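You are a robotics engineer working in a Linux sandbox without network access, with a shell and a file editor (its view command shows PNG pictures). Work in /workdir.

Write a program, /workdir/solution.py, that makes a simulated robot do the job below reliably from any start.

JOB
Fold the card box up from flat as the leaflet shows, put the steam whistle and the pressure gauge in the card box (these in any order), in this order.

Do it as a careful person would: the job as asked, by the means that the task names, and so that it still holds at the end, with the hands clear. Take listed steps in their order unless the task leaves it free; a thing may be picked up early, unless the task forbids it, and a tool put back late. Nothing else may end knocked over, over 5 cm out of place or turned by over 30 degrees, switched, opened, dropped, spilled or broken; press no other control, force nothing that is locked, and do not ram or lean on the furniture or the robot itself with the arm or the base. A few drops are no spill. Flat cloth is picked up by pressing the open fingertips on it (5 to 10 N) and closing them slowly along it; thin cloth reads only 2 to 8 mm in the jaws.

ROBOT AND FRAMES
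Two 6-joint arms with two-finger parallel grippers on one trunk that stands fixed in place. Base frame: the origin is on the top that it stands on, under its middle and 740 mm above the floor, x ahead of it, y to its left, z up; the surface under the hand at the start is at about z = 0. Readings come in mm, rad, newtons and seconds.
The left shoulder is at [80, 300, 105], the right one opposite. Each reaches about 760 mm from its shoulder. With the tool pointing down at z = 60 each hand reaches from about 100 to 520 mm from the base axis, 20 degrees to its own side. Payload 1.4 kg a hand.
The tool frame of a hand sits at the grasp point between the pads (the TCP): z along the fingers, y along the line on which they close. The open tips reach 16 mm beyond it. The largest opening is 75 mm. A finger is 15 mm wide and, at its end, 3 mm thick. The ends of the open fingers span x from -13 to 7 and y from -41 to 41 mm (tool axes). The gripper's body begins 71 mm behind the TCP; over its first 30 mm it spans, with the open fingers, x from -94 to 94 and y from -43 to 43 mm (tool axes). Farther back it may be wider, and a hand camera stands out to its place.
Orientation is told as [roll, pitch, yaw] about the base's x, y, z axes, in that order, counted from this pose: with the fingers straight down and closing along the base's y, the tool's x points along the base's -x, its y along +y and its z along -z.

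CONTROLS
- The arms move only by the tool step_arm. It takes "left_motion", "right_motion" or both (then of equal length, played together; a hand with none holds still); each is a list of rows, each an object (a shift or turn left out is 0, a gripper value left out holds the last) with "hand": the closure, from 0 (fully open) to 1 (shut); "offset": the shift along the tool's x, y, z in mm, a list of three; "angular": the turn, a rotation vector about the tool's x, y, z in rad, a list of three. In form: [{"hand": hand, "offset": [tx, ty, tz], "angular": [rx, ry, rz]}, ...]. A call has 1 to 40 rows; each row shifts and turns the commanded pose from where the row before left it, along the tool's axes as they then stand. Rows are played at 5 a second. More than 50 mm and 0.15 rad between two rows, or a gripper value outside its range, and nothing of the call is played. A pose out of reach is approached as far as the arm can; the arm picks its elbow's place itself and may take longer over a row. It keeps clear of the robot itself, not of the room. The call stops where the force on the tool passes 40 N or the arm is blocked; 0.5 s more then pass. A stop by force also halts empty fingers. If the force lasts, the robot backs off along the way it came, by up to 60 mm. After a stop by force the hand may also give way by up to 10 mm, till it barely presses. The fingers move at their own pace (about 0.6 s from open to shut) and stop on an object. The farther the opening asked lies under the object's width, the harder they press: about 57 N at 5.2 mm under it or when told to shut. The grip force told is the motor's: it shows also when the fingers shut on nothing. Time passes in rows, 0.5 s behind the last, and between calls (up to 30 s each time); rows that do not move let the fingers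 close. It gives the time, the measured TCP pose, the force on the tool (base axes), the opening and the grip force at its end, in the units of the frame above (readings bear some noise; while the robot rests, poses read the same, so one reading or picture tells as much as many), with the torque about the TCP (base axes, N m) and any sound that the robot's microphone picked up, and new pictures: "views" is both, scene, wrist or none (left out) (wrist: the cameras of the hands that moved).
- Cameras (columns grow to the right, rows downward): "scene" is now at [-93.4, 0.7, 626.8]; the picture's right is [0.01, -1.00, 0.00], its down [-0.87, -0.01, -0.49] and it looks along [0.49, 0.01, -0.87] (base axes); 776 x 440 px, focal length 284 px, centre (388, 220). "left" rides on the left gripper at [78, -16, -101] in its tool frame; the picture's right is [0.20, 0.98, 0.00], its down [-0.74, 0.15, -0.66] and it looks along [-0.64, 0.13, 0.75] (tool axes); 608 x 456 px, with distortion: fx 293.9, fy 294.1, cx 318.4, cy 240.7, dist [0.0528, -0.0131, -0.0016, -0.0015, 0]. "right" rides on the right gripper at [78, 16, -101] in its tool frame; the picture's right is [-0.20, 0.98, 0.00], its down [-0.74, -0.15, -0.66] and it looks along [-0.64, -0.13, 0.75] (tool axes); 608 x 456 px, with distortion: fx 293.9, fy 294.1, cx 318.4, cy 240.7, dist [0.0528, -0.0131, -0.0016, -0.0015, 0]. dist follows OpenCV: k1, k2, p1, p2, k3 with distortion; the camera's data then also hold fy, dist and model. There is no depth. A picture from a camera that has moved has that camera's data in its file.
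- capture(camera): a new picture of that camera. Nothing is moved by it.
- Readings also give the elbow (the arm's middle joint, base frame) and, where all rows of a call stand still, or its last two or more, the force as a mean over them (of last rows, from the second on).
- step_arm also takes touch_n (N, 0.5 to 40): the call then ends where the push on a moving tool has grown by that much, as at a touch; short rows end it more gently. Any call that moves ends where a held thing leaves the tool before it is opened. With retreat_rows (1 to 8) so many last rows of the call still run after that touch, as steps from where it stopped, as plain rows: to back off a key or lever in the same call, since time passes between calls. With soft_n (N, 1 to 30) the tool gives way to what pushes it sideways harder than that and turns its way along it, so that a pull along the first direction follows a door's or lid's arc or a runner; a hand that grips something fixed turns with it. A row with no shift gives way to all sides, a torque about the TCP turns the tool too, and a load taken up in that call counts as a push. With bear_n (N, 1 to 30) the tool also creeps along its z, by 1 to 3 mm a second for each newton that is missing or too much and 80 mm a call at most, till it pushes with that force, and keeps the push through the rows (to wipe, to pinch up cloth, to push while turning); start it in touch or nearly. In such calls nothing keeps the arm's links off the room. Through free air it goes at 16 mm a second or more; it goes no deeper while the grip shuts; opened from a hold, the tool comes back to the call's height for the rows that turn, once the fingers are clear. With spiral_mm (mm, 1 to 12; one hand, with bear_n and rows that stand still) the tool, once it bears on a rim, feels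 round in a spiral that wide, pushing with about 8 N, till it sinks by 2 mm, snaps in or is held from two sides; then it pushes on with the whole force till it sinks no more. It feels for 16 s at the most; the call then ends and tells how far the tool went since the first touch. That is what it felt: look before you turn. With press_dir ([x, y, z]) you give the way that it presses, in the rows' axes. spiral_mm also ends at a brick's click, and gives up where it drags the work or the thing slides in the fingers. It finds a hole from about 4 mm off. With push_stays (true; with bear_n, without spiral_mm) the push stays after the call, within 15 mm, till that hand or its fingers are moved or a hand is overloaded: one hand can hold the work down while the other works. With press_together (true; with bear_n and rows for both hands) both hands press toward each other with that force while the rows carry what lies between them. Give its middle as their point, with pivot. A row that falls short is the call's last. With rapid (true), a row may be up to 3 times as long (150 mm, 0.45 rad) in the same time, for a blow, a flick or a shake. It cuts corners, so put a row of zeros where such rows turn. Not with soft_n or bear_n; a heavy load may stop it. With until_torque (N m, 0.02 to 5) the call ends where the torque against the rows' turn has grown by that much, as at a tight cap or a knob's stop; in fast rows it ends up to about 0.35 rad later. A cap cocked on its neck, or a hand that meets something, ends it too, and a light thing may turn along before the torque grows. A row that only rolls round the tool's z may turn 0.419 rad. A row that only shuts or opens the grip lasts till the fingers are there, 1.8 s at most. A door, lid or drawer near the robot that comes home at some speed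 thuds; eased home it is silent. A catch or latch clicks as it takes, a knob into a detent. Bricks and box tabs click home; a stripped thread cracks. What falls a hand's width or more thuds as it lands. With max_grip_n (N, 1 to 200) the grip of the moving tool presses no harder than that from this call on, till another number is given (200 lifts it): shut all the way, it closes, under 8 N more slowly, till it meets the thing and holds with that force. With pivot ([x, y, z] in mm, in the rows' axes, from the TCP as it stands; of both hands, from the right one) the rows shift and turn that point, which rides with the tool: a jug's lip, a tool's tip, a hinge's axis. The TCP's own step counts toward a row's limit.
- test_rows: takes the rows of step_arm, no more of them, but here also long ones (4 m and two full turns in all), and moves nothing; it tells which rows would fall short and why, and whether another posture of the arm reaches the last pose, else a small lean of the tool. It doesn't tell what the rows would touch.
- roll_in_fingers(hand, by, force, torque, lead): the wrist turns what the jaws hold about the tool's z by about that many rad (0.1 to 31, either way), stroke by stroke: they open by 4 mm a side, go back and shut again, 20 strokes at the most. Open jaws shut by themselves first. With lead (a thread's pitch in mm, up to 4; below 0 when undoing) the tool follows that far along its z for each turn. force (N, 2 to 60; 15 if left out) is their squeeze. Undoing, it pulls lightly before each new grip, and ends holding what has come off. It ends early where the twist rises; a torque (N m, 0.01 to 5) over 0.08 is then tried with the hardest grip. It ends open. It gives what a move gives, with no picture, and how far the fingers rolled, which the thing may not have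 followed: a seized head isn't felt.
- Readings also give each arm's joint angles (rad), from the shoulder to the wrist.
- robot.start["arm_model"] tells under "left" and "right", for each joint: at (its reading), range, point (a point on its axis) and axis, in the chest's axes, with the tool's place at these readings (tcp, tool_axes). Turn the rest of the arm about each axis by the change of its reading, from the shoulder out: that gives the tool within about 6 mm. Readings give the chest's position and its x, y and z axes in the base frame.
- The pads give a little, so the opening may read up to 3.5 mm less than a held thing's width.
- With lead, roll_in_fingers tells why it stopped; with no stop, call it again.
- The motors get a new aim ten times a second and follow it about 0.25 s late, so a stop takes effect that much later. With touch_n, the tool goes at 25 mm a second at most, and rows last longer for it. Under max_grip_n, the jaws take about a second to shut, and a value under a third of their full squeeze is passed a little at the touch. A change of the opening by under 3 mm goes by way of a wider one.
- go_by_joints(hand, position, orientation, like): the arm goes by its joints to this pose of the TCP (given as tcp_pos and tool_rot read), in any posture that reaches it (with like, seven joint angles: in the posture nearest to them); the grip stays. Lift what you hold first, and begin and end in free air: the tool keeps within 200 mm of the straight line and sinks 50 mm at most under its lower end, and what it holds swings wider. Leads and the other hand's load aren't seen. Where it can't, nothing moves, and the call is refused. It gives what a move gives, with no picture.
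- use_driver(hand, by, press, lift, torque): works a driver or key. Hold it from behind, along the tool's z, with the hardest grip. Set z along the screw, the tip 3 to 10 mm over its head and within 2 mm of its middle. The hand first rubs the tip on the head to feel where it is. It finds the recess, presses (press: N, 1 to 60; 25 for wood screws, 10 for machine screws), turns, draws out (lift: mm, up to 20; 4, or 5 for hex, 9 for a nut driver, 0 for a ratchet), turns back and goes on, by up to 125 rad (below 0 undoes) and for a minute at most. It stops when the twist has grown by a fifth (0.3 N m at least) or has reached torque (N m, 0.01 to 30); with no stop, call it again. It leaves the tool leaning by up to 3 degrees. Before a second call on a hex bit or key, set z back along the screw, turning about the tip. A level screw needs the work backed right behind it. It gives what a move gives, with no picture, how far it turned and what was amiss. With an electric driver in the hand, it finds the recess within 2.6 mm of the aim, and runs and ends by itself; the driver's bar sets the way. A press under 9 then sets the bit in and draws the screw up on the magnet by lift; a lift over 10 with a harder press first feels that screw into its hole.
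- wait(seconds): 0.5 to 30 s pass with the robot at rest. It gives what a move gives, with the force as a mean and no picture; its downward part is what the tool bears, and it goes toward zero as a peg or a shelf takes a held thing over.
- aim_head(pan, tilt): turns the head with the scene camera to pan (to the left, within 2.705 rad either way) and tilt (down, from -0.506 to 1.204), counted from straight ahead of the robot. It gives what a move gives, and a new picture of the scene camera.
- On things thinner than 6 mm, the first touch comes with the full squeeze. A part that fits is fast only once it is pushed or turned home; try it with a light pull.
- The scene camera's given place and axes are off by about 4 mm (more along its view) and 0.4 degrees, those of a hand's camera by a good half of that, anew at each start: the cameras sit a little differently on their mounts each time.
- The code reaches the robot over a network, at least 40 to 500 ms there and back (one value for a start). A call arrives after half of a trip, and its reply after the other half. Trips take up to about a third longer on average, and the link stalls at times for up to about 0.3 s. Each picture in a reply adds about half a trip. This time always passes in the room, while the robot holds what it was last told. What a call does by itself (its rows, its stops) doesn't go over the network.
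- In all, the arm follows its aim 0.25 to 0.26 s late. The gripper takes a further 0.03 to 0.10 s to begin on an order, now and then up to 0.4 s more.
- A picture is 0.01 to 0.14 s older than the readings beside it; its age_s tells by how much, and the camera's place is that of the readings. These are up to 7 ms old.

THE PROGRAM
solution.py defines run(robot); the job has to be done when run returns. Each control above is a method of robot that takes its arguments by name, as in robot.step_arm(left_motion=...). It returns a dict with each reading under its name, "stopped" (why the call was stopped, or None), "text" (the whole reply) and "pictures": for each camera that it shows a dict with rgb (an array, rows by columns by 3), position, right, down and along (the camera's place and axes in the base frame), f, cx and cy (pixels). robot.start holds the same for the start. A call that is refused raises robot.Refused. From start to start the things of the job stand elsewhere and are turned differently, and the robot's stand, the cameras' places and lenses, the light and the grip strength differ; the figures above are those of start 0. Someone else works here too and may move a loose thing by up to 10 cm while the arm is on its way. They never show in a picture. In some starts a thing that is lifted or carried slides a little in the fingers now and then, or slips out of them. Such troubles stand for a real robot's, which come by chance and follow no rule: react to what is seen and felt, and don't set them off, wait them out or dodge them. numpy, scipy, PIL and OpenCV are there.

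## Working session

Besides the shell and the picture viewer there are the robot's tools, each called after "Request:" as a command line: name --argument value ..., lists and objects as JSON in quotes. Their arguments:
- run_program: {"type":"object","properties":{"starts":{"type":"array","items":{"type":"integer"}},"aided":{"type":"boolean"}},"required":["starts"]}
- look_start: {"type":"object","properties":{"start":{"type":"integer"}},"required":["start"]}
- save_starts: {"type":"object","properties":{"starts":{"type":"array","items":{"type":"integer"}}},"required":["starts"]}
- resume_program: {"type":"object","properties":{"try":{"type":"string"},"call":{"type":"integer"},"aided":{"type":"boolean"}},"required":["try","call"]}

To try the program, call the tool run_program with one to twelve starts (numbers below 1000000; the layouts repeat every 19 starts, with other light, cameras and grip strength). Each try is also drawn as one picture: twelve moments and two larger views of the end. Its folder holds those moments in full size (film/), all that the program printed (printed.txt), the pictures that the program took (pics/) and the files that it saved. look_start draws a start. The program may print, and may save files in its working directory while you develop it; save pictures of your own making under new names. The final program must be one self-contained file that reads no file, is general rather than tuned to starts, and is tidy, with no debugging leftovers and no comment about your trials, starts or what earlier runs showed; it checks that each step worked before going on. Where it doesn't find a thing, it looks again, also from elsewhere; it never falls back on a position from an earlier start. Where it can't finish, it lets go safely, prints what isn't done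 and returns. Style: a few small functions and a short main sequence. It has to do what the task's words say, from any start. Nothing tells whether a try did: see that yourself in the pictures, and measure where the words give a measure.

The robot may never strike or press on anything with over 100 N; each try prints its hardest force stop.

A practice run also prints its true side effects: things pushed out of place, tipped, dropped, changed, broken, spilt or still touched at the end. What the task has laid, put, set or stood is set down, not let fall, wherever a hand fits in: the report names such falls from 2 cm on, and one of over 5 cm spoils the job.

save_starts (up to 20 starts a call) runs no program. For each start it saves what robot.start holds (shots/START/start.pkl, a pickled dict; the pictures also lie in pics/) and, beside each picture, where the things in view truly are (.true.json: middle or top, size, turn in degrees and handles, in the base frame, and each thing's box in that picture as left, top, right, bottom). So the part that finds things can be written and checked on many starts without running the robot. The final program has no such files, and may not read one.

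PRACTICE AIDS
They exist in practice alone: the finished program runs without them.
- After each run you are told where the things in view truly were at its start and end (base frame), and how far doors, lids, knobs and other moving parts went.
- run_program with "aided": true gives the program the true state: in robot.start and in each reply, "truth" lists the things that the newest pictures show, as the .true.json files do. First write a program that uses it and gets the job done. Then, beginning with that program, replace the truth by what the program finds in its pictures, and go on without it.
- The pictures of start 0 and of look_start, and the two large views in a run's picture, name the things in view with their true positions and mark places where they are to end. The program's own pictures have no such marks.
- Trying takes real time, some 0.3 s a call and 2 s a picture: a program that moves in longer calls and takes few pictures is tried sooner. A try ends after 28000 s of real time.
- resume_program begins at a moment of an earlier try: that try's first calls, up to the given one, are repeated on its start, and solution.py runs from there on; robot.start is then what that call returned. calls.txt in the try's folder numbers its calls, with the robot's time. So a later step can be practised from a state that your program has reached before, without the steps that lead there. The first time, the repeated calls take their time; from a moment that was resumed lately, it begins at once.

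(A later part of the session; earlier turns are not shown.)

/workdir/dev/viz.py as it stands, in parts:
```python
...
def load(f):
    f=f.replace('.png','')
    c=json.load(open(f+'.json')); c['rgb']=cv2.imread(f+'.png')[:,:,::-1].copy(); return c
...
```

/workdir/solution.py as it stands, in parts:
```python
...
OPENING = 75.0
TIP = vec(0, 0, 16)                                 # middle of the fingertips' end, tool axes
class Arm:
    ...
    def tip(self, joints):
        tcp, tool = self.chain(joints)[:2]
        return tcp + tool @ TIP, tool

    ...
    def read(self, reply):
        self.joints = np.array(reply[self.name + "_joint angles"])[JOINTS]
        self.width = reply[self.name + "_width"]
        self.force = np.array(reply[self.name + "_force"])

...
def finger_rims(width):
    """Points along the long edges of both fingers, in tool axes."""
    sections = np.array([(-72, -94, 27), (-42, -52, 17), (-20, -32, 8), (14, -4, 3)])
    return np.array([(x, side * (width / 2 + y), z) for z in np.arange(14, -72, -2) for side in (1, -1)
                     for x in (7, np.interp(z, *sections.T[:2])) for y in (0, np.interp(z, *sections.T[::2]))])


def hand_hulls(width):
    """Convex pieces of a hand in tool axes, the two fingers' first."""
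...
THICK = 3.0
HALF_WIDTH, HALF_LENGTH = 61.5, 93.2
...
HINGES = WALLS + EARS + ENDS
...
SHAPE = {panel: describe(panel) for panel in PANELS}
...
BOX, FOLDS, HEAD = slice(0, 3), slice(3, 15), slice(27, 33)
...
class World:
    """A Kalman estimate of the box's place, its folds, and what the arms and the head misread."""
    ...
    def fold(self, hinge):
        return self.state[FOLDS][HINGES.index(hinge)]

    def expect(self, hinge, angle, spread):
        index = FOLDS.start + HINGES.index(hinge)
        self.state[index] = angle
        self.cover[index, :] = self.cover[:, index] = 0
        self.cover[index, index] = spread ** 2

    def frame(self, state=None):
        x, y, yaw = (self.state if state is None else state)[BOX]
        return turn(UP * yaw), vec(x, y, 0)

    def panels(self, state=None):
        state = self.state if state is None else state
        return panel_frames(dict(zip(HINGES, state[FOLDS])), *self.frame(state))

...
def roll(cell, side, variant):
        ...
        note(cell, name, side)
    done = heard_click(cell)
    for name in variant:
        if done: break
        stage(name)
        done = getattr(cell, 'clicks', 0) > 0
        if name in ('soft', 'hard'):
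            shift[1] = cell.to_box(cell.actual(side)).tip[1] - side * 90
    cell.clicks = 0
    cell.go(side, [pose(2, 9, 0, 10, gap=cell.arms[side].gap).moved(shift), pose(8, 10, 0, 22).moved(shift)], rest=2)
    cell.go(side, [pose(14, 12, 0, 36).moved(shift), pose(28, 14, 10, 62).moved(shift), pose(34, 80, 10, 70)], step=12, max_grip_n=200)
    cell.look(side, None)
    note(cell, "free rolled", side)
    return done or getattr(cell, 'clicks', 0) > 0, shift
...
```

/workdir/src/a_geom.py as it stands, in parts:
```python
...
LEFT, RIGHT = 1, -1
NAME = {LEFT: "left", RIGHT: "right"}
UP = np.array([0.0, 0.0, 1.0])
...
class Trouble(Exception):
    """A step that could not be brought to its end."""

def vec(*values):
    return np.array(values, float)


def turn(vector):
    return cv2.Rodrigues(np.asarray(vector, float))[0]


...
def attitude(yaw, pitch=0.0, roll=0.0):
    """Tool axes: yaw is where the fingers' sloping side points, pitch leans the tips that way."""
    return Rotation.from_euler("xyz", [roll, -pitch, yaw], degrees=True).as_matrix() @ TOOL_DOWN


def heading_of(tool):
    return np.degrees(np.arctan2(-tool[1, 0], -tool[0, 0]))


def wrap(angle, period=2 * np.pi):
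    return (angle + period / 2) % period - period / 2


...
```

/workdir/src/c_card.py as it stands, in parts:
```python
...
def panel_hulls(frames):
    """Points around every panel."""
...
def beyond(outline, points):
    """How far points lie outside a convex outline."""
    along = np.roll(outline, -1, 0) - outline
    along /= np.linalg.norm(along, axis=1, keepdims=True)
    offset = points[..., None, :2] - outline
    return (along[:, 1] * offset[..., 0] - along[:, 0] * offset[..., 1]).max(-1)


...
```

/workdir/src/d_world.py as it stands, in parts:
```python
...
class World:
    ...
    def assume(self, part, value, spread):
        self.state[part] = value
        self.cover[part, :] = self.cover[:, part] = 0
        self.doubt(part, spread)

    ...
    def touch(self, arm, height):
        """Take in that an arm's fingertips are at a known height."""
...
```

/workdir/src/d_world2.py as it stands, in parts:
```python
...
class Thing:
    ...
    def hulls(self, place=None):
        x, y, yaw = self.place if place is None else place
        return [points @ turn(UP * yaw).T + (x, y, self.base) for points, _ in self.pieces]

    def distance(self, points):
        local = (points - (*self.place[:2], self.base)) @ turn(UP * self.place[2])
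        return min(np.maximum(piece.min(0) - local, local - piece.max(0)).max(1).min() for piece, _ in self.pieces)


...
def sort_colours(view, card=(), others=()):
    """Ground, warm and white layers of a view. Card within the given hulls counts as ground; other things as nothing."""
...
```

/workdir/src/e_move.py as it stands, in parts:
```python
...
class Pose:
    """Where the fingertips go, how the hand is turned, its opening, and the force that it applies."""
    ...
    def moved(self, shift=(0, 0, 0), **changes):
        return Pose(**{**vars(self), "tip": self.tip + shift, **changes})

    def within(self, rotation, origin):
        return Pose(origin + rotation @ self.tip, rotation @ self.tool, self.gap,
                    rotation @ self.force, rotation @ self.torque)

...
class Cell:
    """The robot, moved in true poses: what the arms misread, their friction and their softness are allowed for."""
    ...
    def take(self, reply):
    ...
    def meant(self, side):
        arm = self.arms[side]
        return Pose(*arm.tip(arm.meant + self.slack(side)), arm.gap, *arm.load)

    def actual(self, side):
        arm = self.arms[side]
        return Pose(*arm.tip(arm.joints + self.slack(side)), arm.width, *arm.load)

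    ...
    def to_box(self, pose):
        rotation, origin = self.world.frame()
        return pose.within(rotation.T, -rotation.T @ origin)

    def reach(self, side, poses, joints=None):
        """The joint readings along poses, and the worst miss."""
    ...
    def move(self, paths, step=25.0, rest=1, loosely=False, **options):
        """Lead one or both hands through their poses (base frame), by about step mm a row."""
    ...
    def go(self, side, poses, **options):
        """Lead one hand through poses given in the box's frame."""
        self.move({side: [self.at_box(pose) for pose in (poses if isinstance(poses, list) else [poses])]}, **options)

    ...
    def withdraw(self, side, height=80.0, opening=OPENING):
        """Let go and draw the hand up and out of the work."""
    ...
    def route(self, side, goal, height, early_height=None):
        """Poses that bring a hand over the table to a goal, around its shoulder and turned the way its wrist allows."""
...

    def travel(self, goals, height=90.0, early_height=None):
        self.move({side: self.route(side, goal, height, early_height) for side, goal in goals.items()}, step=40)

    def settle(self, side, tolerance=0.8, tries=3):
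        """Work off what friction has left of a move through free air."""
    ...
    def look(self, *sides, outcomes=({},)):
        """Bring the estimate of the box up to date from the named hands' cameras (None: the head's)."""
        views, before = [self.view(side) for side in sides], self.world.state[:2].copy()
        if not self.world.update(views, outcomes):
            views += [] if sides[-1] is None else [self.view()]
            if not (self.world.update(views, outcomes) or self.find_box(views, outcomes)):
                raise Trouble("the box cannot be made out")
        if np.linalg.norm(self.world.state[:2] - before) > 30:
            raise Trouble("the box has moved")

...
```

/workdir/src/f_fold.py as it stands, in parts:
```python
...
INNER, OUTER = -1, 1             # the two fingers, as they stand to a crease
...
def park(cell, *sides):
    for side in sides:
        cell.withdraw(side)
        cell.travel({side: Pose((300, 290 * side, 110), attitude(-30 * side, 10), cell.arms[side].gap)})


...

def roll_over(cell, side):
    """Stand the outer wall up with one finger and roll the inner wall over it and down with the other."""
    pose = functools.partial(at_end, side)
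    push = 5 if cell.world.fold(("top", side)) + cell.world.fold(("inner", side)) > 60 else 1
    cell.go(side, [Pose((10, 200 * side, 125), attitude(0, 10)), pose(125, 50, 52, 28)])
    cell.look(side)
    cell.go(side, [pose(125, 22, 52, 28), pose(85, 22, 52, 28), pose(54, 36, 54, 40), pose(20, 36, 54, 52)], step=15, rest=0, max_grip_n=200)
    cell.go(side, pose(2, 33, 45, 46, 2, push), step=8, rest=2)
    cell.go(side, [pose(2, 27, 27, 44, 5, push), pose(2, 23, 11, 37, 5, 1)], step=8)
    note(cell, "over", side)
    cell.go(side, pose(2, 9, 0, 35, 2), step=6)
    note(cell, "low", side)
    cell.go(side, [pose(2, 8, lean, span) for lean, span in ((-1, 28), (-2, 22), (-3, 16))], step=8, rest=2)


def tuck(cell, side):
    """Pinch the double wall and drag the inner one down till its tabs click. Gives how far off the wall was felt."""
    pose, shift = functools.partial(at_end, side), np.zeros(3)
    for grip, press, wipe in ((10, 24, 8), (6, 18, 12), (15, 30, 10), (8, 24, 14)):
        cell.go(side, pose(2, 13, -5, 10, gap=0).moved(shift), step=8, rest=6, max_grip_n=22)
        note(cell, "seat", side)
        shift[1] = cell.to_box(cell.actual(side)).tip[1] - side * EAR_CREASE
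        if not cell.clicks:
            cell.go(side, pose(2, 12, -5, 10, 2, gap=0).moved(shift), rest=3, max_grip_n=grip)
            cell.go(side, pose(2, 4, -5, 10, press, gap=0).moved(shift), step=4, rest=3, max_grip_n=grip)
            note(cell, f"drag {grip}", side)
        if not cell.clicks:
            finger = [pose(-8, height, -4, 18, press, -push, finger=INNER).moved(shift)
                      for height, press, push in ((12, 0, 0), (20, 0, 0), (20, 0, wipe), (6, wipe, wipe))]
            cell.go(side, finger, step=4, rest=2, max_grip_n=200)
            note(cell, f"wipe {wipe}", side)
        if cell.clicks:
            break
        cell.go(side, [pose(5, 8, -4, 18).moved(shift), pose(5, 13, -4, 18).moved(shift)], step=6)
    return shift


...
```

```bash
cd /workdir && python3 - <<'P'
s=open('src/f_fold.py').read()
s=s.replace('''            finger = [pose(-8, height, -4, 18, press, -push, finger=INNER).moved(shift)
                      for height, press, push in ((12, 0, 0), (20, 0, 0), (20, 0, wipe), (6, wipe, wipe))]
            cell.go(side, finger, step=4, rest=2, max_grip_n=200)
''','''            cell.go(side, [inner(-10, 10), inner(-10, 19), inner(-8, 19, 0, wipe), inner(-8, 6, wipe, wipe)], step=4, rest=2, max_grip_n=200)
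''').replace('''        cell.go(side, [pose(5, 8, -4, 18).moved(shift), pose(5, 13, -4, 18).moved(shift)], step=6)
''','''        cell.go(side, [inner(-10, 7), inner(-10, 14)], step=6)
''').replace('''    pose, shift = functools.partial(at_end, side), np.zeros(3)
    for grip''','''    pose, shift = functools.partial(at_end, side), np.zeros(3)

    def inner(out, height, press=0.0, push=0.0):
        return pose(out, height, -4, 18, press, -push, finger=INNER).moved(shift)

    for grip''').replace('''[pose(2, 8, lean, span) for lean, span in ((-1, 28), (-2, 22), (-3, 16))]''','''[pose(2, 8, -1, 28), pose(2, 9, -2, 22), pose(2, 11, -3, 16)]''')
s=s.replace('''    roll_over(cell, side)
    shift''','''    cell.clicks = 0
    roll_over(cell, side)
    shift''').replace('''attitude(-30 * side, 10), cell.arms[side].gap)})''','''attitude(-30 * side, 10), cell.arms[side].gap)}, loosely=True)''')
open('src/f_fold.py','w').write(s)
s=open('src/e_move.py').read()
s=s.replace('''    def travel(self, goals, height=90.0, early_height=None):
        self.move({side: self.route(side, goal, height, early_height) for side, goal in goals.items()}, step=40)
''','''    def travel(self, goals, height=90.0, early_height=None, step=40.0, loosely=False):
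        self.move({side: self.route(side, goal, height, early_height) for side, goal in goals.items()}, step, 1, loosely)
''')
open('src/e_move.py','w').write(s)
P
cat > src/g_things.py <<'P'
# ---------------------------------------------------------------- the whistle and the gauge

LOOKOUTS = [(280, 260, 85), (330, 300, 10), (260, 330, -60), (200, 200, 60)]     # x, y and heading of the left hand
INSIDE = vec(HALF_WIDTH, 87)


def look_about(cell, lookout):
    x, y, heading = lookout
    cell.travel({side: Pose((x, y * side, 135), attitude(heading * side, -5), OPENING) for side in NAME}, 110, loosely=True)
    return [cell.view(side) for side in (LEFT, RIGHT, None)]


def search(cell, thing):
    """Find a thing anywhere on the table: with the head, and then also with the hands from several places."""
    if not (cell.find(thing, [cell.view()]) or any(cell.find(thing, look_about(cell, lookout)) for lookout in LOOKOUTS)):
        raise Trouble(f"the {thing.name} is not to be seen")


def survey(cell):
    """Find the blank, the two things, and what stands around the free table."""
    cell.take(cell.robot.aim_head(pan=0.0, tilt=1.05))
    views = [cell.view(side) for side in (LEFT, RIGHT, None)][-1:]
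    for lookout in LOOKOUTS:
        views += look_about(cell, lookout)
        if cell.find_box(views[-1:]):
            break
    else:
        raise Trouble("the card box is not to be seen")
    for view in views:
        if not view.arm:
            cell.table.add(view.camera, sort_colours(view, panel_hulls(cell.world.panels())))
    ahead = cell.table.room([(262, y) for y in range(-150, 151, 25)]).min()
    cell.work_place[0] -= np.clip(145 - ahead, 0, 12)
    for thing in cell.things:
        if not cell.find(thing, views):
            search(cell, thing)
    note(cell, f"free surveyed {cell.work_place[0]:.0f}")


def room(cell, points, thing):
    """How near points come to the things around the table, the card's standing panels, and the other thing."""
    gaps = [cell.table.room(points).min()] + [other.distance(points) for other in cell.things if other is not thing]
    for panel, (rotation, origin) in cell.world.panels().items():
        if rotation[2, 2] < 0.9:
            local = (points - origin) @ rotation
            gaps.append(np.maximum(beyond(SHAPE[panel][3], local), np.abs(local[:, 2] - THICK / 2) - THICK / 2).min())
    return min(gaps)


def at_place(grip, place, height):
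    return grip.within(turn(UP * place[2]), vec(*place[:2], height))


def awkwardness(cell, side, pose, thing):
    """A cost for holding a thing in a pose: for want of room, of reach, and of play in the joints."""
    arm = cell.arms[side]
    path, miss = cell.reach(side, [pose.moved(65 * UP), pose], arm.home)
    play = np.minimum(path - arm.range[:, 0], arm.range[:, 1] - path).min()
    points = np.concatenate([finger_rims(pose.gap), *hand_hulls(pose.gap)])
    gap = room(cell, (points - TIP) @ pose.tool.T + pose.tip, thing)
    return 8 * miss + np.interp(gap, (-40, 0, 8, 25), (200, 30, 6, 0)) + np.interp(play, (0, 0.35), (10, 0)) + 2 * abs(path[-1][-1])


def plan(cell, thing, places, attempt):
    """The hand, the grip and the place among the (cost, place) choices that suit each other best."""
    grips = [Pose(vec(0, 0, 2) + (attitude(heading, pitch) @ TIP) * (1, 1, 0), attitude(heading, pitch), gap)
             for heading in thing.headings for pitch in (0, 15, -12, 28) for gap in (OPENING, thing.width + 14)]
    picks = sorted(((awkwardness(cell, side, at_place(grip, thing.place, thing.base), thing) + 15 * (1 + grip.tool[2, 2]) ** 0.5
                     + 6 * (grip.gap < OPENING), side, grip) for side in NAME for grip in grips), key=lambda pick: pick[0])
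    plans = sorted(((first + second + awkwardness(cell, side, at_place(grip.moved(gap=thing.width + 8), place, THICK), thing),
                     side, grip, place) for first, side, grip in picks[:8] for second, place in sorted(places, key=lambda p: p[0])[:14]),
                   key=lambda option: option[0])
    cost, *choice = plans[3 * (attempt // 3)]
    note(cell, f"plan {cost:.0f} {NAME[choice[0]]} h{heading_of(choice[1].tool):.0f} p{np.degrees(np.arccos(-choice[1].tool[2, 2])):.0f} g{choice[1].gap:.0f} {choice[2].round(1)}")
    if cost > 150:
        raise Trouble(f"no hand can get at the {thing.name}")
    return choice


def come_above(cell, side, thing, grip):
    """Bring the open hand over a thing, looking at it ever closer. Gives the pose that takes it."""
    planned = thing.place.copy()
    for height in (85, 45, 45):
        before = thing.place
        place = vec(*before[:2], planned[2] + wrap(before[2] - planned[2], thing.period))
        if height > 50:
            cell.travel({side: at_place(grip.moved(gap=OPENING), place, thing.base + height)})
        else:
            cell.move({side: at_place(grip, place, thing.base + height)})
        if not cell.find(thing, [cell.view(side)], 130 if height > 50 else 40):
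            raise Trouble(f"the {thing.name} is gone")
        swing = wrap(thing.place[2] - planned[2], thing.period)
        if np.hypot(*(thing.place - planned)[:2]) > 45 or abs(swing) > 0.35:
            raise Moved
        if height < 50 and np.hypot(*(thing.place - before)[:2]) < 6:
            break
    return at_place(grip, vec(*thing.place[:2], planned[2] + swing), thing.base)


def feel_down(cell, side, pose):
    """Lower a hand to a pose and on till it is held up. Gives by how much it then stands above the pose."""
    cell.move({side: pose.moved(12 * UP)}, step=12)
    cell.settle(side, 1.5)
    for depth in (6, 11, 16, 21):
        cell.move({side: pose.moved(-depth * UP)}, step=5, rest=2)
        height = cell.actual(side).tip[2] - pose.tip[2]
        if height + depth > 6:
            break
    note(cell, f"felt {height:.1f} at {depth}", side)
    return height


def pick_up(cell, side, thing, grip):
    arm, pose = cell.arms[side], come_above(cell, side, thing, grip)
    height = feel_down(cell, side, pose.moved(-2 * UP))
    if height > 13:
        raise Trouble(f"a finger came down on the {thing.name}")
    cell.world.touch(arm, THICK * lies_inside(cell, thing))
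    pose = cell.meant(side)
    pose.tip[2] = cell.actual(side).tip[2] + 2
    cell.move({side: [pose, pose.moved(gap=0)]}, step=6, rest=7, max_grip_n=45)
    note(cell, "gripped", side)
    if abs(arm.width - thing.width) > 6:
        raise Trouble(f"the fingers missed the {thing.name}")
    cell.carrier = side
    cell.move({side: pose.moved(25 * UP, gap=0)}, step=10)


def set_down(cell, side, thing, grip, place, floor):
    """Lower the thing that a hand holds till it rests at a place, and let go."""
    arm, pose = cell.arms[side], at_place(grip.moved(gap=0), place, floor)
    cell.move({side: pose.moved(45 * UP)}, step=15)
    cell.settle(side, 1.5)
    if feel_down(cell, side, pose) > 16:
        raise Trouble(f"the {thing.name} came down on something")
    pose = cell.meant(side)
    pose.tip[2], pose.gap, cell.carrier = cell.actual(side).tip[2] - 1, arm.width + 12, None
    thing.place, thing.base = place, floor
    cell.move({side: [pose.moved(gap=0), pose, pose, pose, pose.moved(25 * UP), pose.moved(70 * UP)]}, step=10, max_grip_n=200)
    cell.move({side: cell.meant(side).moved(gap=OPENING)}, rest=3)
    note(cell, "set down", side)


def let_go(cell, side):
    """Draw a hand back; what it still holds is first lowered till it rests."""
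    arm = cell.arms[side]
    if cell.carrier == side and arm.width > 15:
        with contextlib.suppress(Trouble):
            here = cell.actual(side).moved(gap=0)
            for height in np.arange(here.tip[2], -15, -8):
                cell.move({side: here.moved((height - here.tip[2]) * UP)}, step=8, rest=2)
                if cell.actual(side).tip[2] > height + 10:
                    break
    cell.carrier = None
    cell.move({side: cell.actual(side).moved(gap=min(OPENING, arm.width + 12))}, rest=4, loosely=True, max_grip_n=200)
    cell.withdraw(side, 90, arm.width + 3)


def carry(cell, thing, places, into_box, attempt):
    """Pick a thing up and set it down at the best of the places, which move along with the box if they are in it."""
    side, grip, place = plan(cell, thing, places, attempt)
    rotation, origin = cell.world.frame()
    in_box = vec(*((vec(*place[:2], 0) - origin) @ rotation)[:2], place[2] - cell.world.state[2])
    if cell.meant(-side).tip[1] * -side < 240:
        park(cell, -side)
    try:
        pick_up(cell, side, thing, grip)
        height = 70 if into_box else 42
        cell.travel({side: at_place(grip.moved(gap=0), place, height)}, height, 42, 22)
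        note(cell, "carried", side)
        if abs(cell.arms[side].width - thing.width) > 8:
            raise Trouble(f"the {thing.name} slipped out")
        if into_box:
            with contextlib.suppress(Moved):
                cell.look(side, None)
            place = from_box(cell, in_box)
            cell.move({side: at_place(grip.moved(gap=0), place, height)})
        set_down(cell, side, thing, grip, place, THICK * into_box)
    except Trouble:
        note(cell, "trouble")
        let_go(cell, side)
        raise
    return side


def relocate(cell, thing, done, places, into_box):
    """Move a thing till it is seen to lie as it should."""
    for attempt in range(7):
        if done(cell, thing):
            return
        try:
            side = carry(cell, thing, places(cell, thing), into_box, attempt)
            if into_box:
                cell.look(side, None)
            if cell.find(thing, [cell.view(side), cell.view()], 40):
                continue
        except Moved:
            continue
        except Trouble:
            note(cell, "trouble")
        park(cell, LEFT, RIGHT)
        with contextlib.suppress(Moved):
            cell.look(None)
        thing.base = 0.0
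        search(cell, thing)
    if not done(cell, thing):
        raise Trouble(f"the {thing.name} would not go to its place")


def from_box(cell, place):
    rotation, origin = cell.world.frame()
    return vec(*(rotation @ vec(*place[:2], 0) + origin)[:2], place[2] + cell.world.state[2])


def extent(thing, box_place, place=None):
    """How far out the points of a thing lie, across and along a box."""
    return np.abs((np.concatenate(thing.hulls(place)) - (*box_place[:2], 0)) @ turn(UP * box_place[2]))[:, :2]


def lies_inside(cell, thing):
    return bool((extent(thing, cell.world.state[BOX]) < INSIDE + 4).all())


def out_of_the_way(cell, thing, place=None, margin=0.0):
    """Whether a thing lies clear of the blank's way to the work place, and of the hands' work there."""
    stages = [(stage, (118, 205)) for stage in np.linspace(cell.world.state[BOX], cell.work_place, 6)] + [(cell.work_place, (135, 255))]
    return not any((extent(thing, stage, place) < np.add(half, margin)).all(1).any() for stage, half in stages)


def free_places(cell, thing):
    """Spots beside the work, with what speaks against each."""
    places = [vec(x, side * y, np.radians(yaw)) for side in NAME for x in (240, 320, 400) for y in (340, 400, 460) for yaw in range(0, 360, 45)]
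    return [(np.interp(room(cell, np.concatenate(thing.hulls(place)), thing), (10, 60, 90), (200, 15, 0))
             + np.hypot(*(place - thing.place)[:2]) / 20 + abs(place[0] - 320) / 20, place)
            for place in places if out_of_the_way(cell, thing, place, 25)]


def box_places(cell, thing):
    """Spots in the box, with what speaks against each: the long thing goes along a wall."""
    if thing.size > 50:
        spots = [(x, 0, yaw) for x in (26, -26) for yaw in (0, 180)]
    else:
        spots = [(x, y, yaw + half) for x in (-25, 25) for y in (0, 25, -25) for yaw in (25, -25) for half in (0, 180)]
    places = [from_box(cell, vec(x, y, np.radians(yaw))) for x, y, yaw in spots]
    return [(np.interp(room(cell, np.concatenate(thing.hulls(place)), thing), (-10, 0, 8), (200, 40, 0)) + 4 * (spot[0] < 0)
             + abs(spot[1]) / 10, place) for spot, place in zip(spots, places)]


def clear_table(cell):
    for thing in cell.things:
        relocate(cell, thing, out_of_the_way, free_places, False)
    mark(cell, "cleared")


def pack(cell):
    for thing in cell.things:
        if not cell.find(thing, [cell.view()], 130):
            search(cell, thing)
        relocate(cell, thing, lies_inside, box_places, True)
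        mark(cell, "packed")


# ---------------------------------------------------------------- the job

def run(robot):
    cell = Cell(robot)
    steps = [("finding the things", survey), ("making room", clear_table), ("folding the box", fold_box),
             ("putting the whistle and the gauge in", pack)]
    try:
        while steps:
            steps[0][1](cell)
            steps.pop(0)
    except (Trouble, robot.Refused) as trouble:
        print(f"Stopped: {trouble}. Not done: " + ", ".join(name for name, _ in steps))
    with contextlib.suppress(Trouble, robot.Refused):
        park(cell, *sorted(NAME, key=lambda side: side == cell.holder))


P
python3 - <<'P'
s=open('/workdir/src/a_geom.py').read()
s=s.replace('''def vec(''','''class Moved(Trouble):
    """Something was found, but not where the step needs it."""


def vec(''',1)
open('/workdir/src/a_geom.py','w').write(s)
s=open('/workdir/src/e_move.py').read()
s=s.replace('raise Trouble("the box has moved")','raise Moved("the box has moved")')
open('/workdir/src/e_move.py','w').write(s)
P
cat > dev/dbg2.py <<'P'
import pickle, copy, sys, traceback
LOG = open('log.txt', 'w'); REC = []; CHEAT = True
def log(*a, **k): print(*a, file=LOG, flush=True, **k)
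def fmt(a, n=1): return '(' + ','.join(f'{x:.{n}f}' for x in a) + ')'
def truths(c):
    if c.reply.get('truth'): c.T = {t['name']: t for t in c.reply['truth']}
    return {t['name']: t for t in c.reply.get('truth', []) or []}
def true_state(c):
    T = truths(c); out = {}
    if 'card box' in T: c.flip = 1 if np.cos(np.radians(T['card box']['yaw'] + 90) - c.world.state[2]) > 0 else -1
    f = getattr(c, 'flip', 1); S = {-f: 'front', f: 'back'}; E = {f: 'left', -f: 'right'}
    for h in HINGES:
        n = {'wall': lambda: f'{S[h[1]]} wall', 'ear': lambda: f'{E[h[2]]} {S[h[1]]} ear', 'outer': lambda: f'{E[h[1]]} outer wall', 'top': lambda: f'{E[h[1]]} wall top', 'inner': lambda: f'{E[h[1]]} inner wall'}[h[0]]()
        if 'card box ' + n in T: out[h] = T['card box ' + n]['now']
    return out, T.get('card box')
def short(h): return {'wall': lambda: 'NF'[h[1] > 0], 'ear': lambda: 'e' + 'nf'[h[1] > 0] + 'rl'[h[2] > 0]}.get(h[0], lambda: h[0][0] + 'rl'[h[1] > 0])()
def note(c, tag, *sides):
    if tag == 'trouble': tag = 'TROUBLE ' + repr(sys.exc_info()[1])[:70] + ' ' + '>'.join(f.name for f in traceback.extract_tb(sys.exc_info()[2])[1:4])
    r = c.reply; t = f"[{tag}] {r['clock']:.0f}s #{getattr(c, 'calls', 0)}"; R = c.world.frame()[0]
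    for s in sides:
        a, m = c.to_box(c.actual(s)), c.to_box(c.meant(s))
        t += f" | {NAME[s][0]} {fmt(a.tip, 0)} e{fmt(a.tip - m.tip, 0)} F{fmt(R.T @ c.arms[s].force, 0)} w={a.gap:.0f}"
    f, b = true_state(c)
    t += ' | ' + ' '.join(f'{short(h)}={v:.0f}' for h, v in f.items() if abs(v) > 1.5)
    if b: t += f" box={int(b['centre'][0])},{int(b['centre'][1])},{int(b['centre'][2])},{b['yaw']:.0f},{b['tilt']}"
    for n, k in (('steam whistle', 'W'), ('pressure gauge', 'G')):
        x = truths(c).get(n)
        if x: t += f" {k}={x['centre'][0]:.0f},{x['centre'][1]:.0f},{x['centre'][2]:.0f},{x['yaw']:.0f},{x['tilt']}"
    if tag.startswith('free'):
        if f: t += ' ERR ' + ' '.join(f'{short(h)}:{c.world.fold(h) - v:+.0f}' for h, v in f.items() if abs(c.world.fold(h) - v) > 5) + (' ' + fmt(c.world.state[:2] - b['centre'][:2], 0) if b and np.hypot(*(c.world.state[:2] - b['centre'][:2])) > 12 else '')
        else: t += ' ' + ' '.join(f'{short(h)}={c.world.fold(h):.0f}' for h in HINGES if abs(c.world.fold(h)) > 1.5) + f' box={c.world.state[0]:.0f},{c.world.state[1]:.0f},{np.degrees(c.world.state[2]):.0f}'
    log(t)
def mark(c, tag): log('MARK', tag, c.calls, f"{c.reply['clock']:.0f}s")
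class Spy:
    def __init__(s, robot): s.robot = robot; s.start = robot.start; s.cell = None; s.Refused = robot.Refused
    def __getattr__(s, name):
        def call(**kw):
            r = getattr(s.robot, name)(**kw); c = s.cell
            c.calls = getattr(c, 'calls', 0) + 1
            if r.get('heard'): log('  SOUND', r['heard'])
            if 'truth' in r and name == 'capture': c.reply = dict(c.reply, truth=r['truth'])
            REC.append(dict(name=name, n=c.calls, r={k: dict((m, dict(p, rgb=cv2.imencode('.jpg', p['rgb'], [1, 97])[1])) for m, p in v.items()) if k == 'pictures' else v for k, v in r.items()},
                            arms={k: copy.deepcopy(vars(a)) for k, a in c.arms.items()}, state=c.world.state.copy(), cover=c.world.cover.copy(), true=true_state(c),
                            things=[(copy.copy(t.place), t.base) for t in c.things]))
            return r
        return call
_init, _run, _update = Cell.__init__, run, World.update
def init(c, robot): _init(c, robot); robot.cell = c; c.world.cell = c; c.calls = 0
def update(w, views, outcomes=({},)):
    ok = _update(w, views, outcomes); c = w.cell; REC[-1].setdefault('updates', []).append((len(views), outcomes, ok))
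    best = max(w.trials, key=lambda t: t[0])
    if not ok: log(f'  unsound #{c.calls}', len(views), [(round(t[0]), t[4], t[5], round(t[6])) for t in w.trials])
    f, b = true_state(c)
    if ok and CHEAT:
        for h, v in f.items():
            if abs(v - w.fold(h)) > (25 if h[0] in ('ear', 'top', 'inner') else 12):
                log(f'  CHEAT #{c.calls} {short(h)} est {w.fold(h):.0f} true {v:.0f}', [round(t[0]) for t in w.trials]); w.assume(FOLDS.start + HINGES.index(h), v, 3)
    return ok
Cell.__init__, World.update = init, update
def run(robot):
    spy = Spy(robot)
    try: _run(spy); spy.cell.view(); note(spy.cell, 'free END')
    except Exception as e: log('EXC', repr(e), [(f.name, f.lineno) for f in traceback.extract_tb(e.__traceback__)])
    finally: pickle.dump(REC, open('rec.pkl', 'wb'))
P
cat > dev/mk.sh <<'P'
# usage: mk.sh [extra dev file]
cd /workdir; cat src/[a-y]_*.py dev/dbg2.py ${1:+dev/$1.py} > solution.py; python3 -m py_compile solution.py; python3 -m pyflakes solution.py 2>/dev/null | head
P
cat > dev/dry.py <<'P'
# dry run of solution.py against an ideal robot that always succeeds: python3 dev/dry.py START
import sys, os, pickle, json, glob, time, numpy as np
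os.makedirs('/tmp/dry', exist_ok=True); os.chdir('/tmp/dry')
G = {}; exec(compile(open('/workdir/solution.py').read(), 'solution.py', 'exec'), G)
s = int(sys.argv[1]); S = pickle.load(open(f'/workdir/shots/{s}/start.pkl', 'rb'))
T = json.load(open(sorted(glob.glob(f'/workdir/shots/{s}/pics/*scene*.true.json'))[0])); T = {t['name']: t for t in (T if isinstance(T, list) else T['things'])}
G['LOG'] = open(f'log{s}.txt', 'w'); cells = []; init = G['Cell'].__init__
def new(c, r): cells.append(c); init(c, r)
G['Cell'].__init__ = new
class Mock:
    start = S; clock = 0
    class Refused(Exception): pass
    def __getattr__(m, name):
        def call(**kw):
            r = {k: v for k, v in S.items() if k not in ('truth', 'pictures')}; r['stopped'] = None; c = cells[0]
            if name == 'capture': return dict(pictures={kw['camera']: S['pictures'][kw['camera']]})
            for k in ('left_motion', 'right_motion'):
                for row in kw.get(k, []): assert np.linalg.norm(row['offset']) <= 50 and np.linalg.norm(row['angular']) <= .15, row
            Mock.clock += 1; r['clock'] = Mock.clock; names = [f.name for f in G['traceback'].extract_stack()]
            if 'tuck' in names and kw.get('max_grip_n') == 6: r['heard'] = 'click, click'
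            for side, a in c.arms.items():
                j = a.meant
                if 'feel_down' in names and c.meant(side).tip[2] < 0: j = c.reach(side, [c.meant(side).moved((0, 0, -c.meant(side).tip[2]))])[0][0]
                r[a.name + '_joint angles'] = np.insert(j, 2, 0).tolist(); r[a.name + '_width'] = a.gap
                if a.gap == 0 and kw.get('max_grip_n', 200) < 100: r[a.name + '_width'] = max(0, a.width - 1)
                if a.gap == 0 and 'carry' in names and a.width > 5: r[a.name + '_width'] = [f for f, _ in G['traceback'].walk_stack(None) if f.f_code.co_name == 'carry'][0].f_locals['thing'].width - 2
            return r
        return call
def look(c, *a, outcomes=({},)):
    o = {h: (max(v, c.world.fold(h) + 25) if h[0] == 'wall' and v < 80 else v) for h, v in outcomes[0].items()}; c.world.expect(o)
def find(c, thing, views, reach=None):
    if thing.place is None:
        t = T[thing.name]; yaw = np.radians(t['yaw']); thing.place = np.r_[t['centre'][:2] + (G['turn'](G['UP'] * yaw) @ [0, 9.5 * (thing.width > 30), 0])[:2], yaw]
    return True
G['Cell'].look = look; G['Cell'].find = find
fb = G['Cell'].find_box
def find_box(c, views, o=({},)):
    for a in c.arms.values(): a.j = a.joints; a.joints = a.home
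    views[-1].__init__(c.world, views[-1].picture, None); r = fb(c, views, o)
    for a in c.arms.values(): a.joints = a.j
    return r
G['Cell'].find_box = find_box
t0 = time.time(); G['run'](Mock())
L = open(f'log{s}.txt').read().splitlines(); print(s, len(L), 'lines;', Mock.clock, 'calls', round(time.time() - t0), 's'); print('\n'.join('   ' + l.split('|')[0][:200] for l in L if 'EXC' in l or 'TROUBLE' in l or 'plan' in l))
P
sh dev/mk.sh; python3 dev/dry.py 1
```

```text
1 76 lines; 216 calls 21 s
   [plan 13 left h-90 p0 g75 [320.  340.    1.6]] 2s #8 
   [plan 23 left h-90 p0 g75 [288.   0.   0.]] 181s #192 
   [plan 29 right h-130 p15 g75 [237.    0.    2.7]] 197s #213 
```

```bash
cd /workdir && (for s in 0 2 3 4 5 6 7 8 9; do python3 dev/dry.py $s; done > /tmp/a.txt 2>&1 & for s in 10 11 12 13 14 15 16 17 18; do python3 dev/dry.py $s; done > /tmp/b.txt 2>&1; wait); cat /tmp/a.txt /tmp/b.txt | sed 's/\] [0-9]*s #.*//' | tr -s ' ' | tr '\n' ' ' | sed 's/ \([0-9]* [0-9]* lines\)/\n\1/g; s/\[plan//g' | cut -c1-260
```

```text
0 70 lines; 202 calls 12 s   30 left h-90 p0 g75 [288. 0. 0.]   28 right h50 p15 g75 [237. 0. -0.4]
2 82 lines; 230 calls 23 s   5 left h-90 p0 g75 [320. 340. 1.6]   11 right h50 p0 g75 [ 320. -400. 4.7]   23 left h-90 p0 g75 [288. 0. 0.]   28 right h50 p15 g75 [237. 0. -0.4]
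3 76 lines; 216 calls 23 s   5 right h-130 p0 g75 [ 320. -340. 2.4]   25 left h90 p0 g75 [288. 0. 3.1]   28 right h-130 p15 g75 [237. 0. 2.7]
4 77 lines; 222 calls 22 s   8 left h90 p0 g75 [320. 340. 4.7]   23 left h90 p0 g75 [288. 1.5 3.2]   28 right h-130 p15 g75 [237. -1.4 2.8]
5 70 lines; 202 calls 17 s   24 left h-90 p0 g75 [288. 0. 0.]   30 right h50 p15 g75 [237. 0. -0.4]
6 82 lines; 230 calls 25 s   13 left h-90 p0 g75 [320. 460. 0.8]   15 right h130 p0 g75 [ 320. -340. 3.9]   25 left h-90 p0 g75 [288. 0. 0.]   30 right h130 p15 g75 [237. 0. 3.6]
7 76 lines; 216 calls 20 s   17 right h-50 p0 g75 [ 320. -340. 0.8]   26 left h90 p15 g75 [288. 0. 3.1]   30 right h-50 p15 g75 [237. 0. 0.4]
8 76 lines; 216 calls 19 s   12 left h90 p0 g75 [320. 340. 4.7]   23 left h90 p0 g75 [288. 0. 3.1]   28 right h-130 p15 g75 [237. 0. 2.7]
9 70 lines; 202 calls 16 s   25 left h-90 p0 g75 [276.7 0. 0. ]   28 right h-130 p15 g75 [225.7 0. 2.7]
10 76 lines; 216 calls 16 s   9 left h-90 p0 g75 [320. 340. 1.6]   23 left h-90 p0 g75 [288. 0. 0.]   28 right h-130 p15 g75 [237. 0. 2.7]
11 76 lines; 216 calls 19 s   8 right h-90 p0 g75 [ 320. -340. 1.6]   23 right h-90 p0 g75 [288. 0. 3.1]   29 left h-50 p15 g75 [237. 0. 0.4]
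12 82 lines; 230 calls 26 s   10 left h90 p15 g75 [320. 340. 4.7]   21 right h50 p15 g75 [ 320. -340. 5.5]   23 left h90 p0 g75 [288. 0. 3.1]   28 right h50 p15 g75 [237. 0. -0.4]
13 76 lines; 216 calls 23 s   10 right h130 p0 g75 [ 320. -340. 3.9]   25 left h-90 p0 g75 [288. 0. 0.]   30 right h130 p15 g75 [237. 0. 3.6]
14 76 lines; 216 calls 22 s   9 right h130 p0 g75 [ 320. -340. 3.9]   27 left h-90 p15 g75 [288. 0.3 0. ]   30 right h130 p15 g75 [237. -0.3 3.6]
15 76 lines; 216 calls 22 s   16 right h130 p0 g75 [ 320. -400. 3.9]   24 left h90 p0 g75 [276. 0. 3.1]   30 right h50 p15 g75 [225. 0. -0.4]
16 76 lines; 216 calls 19 s   11 right h50 p0 g75 [ 320. -340. 5.5]   23 left h-90 p0 g75 [286.2 0. 0. ]   28 right h50 p15 g75 [235.2 0. -0.4]
17 82 lines; 230 calls 23 s   9 left h90 p0 g75 [320. 340. 4.7]   9 right h130 p0 g75 [ 320. -340. 3.9]   23 left h90 p0 g75 [288. 0. 3.1]   30 right h130 p15 g75 [237. 0. 3.6]
18 82 lines; 230 calls 22 s   7 left h-90 p0 g75 [320. 340. 1.6]   12 right h50 p0 g75 [ 320. -340. 5.5]   23 left h-90 p0 g75 [288. 0. 0.]   28 right h50 p15 g75 [237. 0. -0.4] 
```

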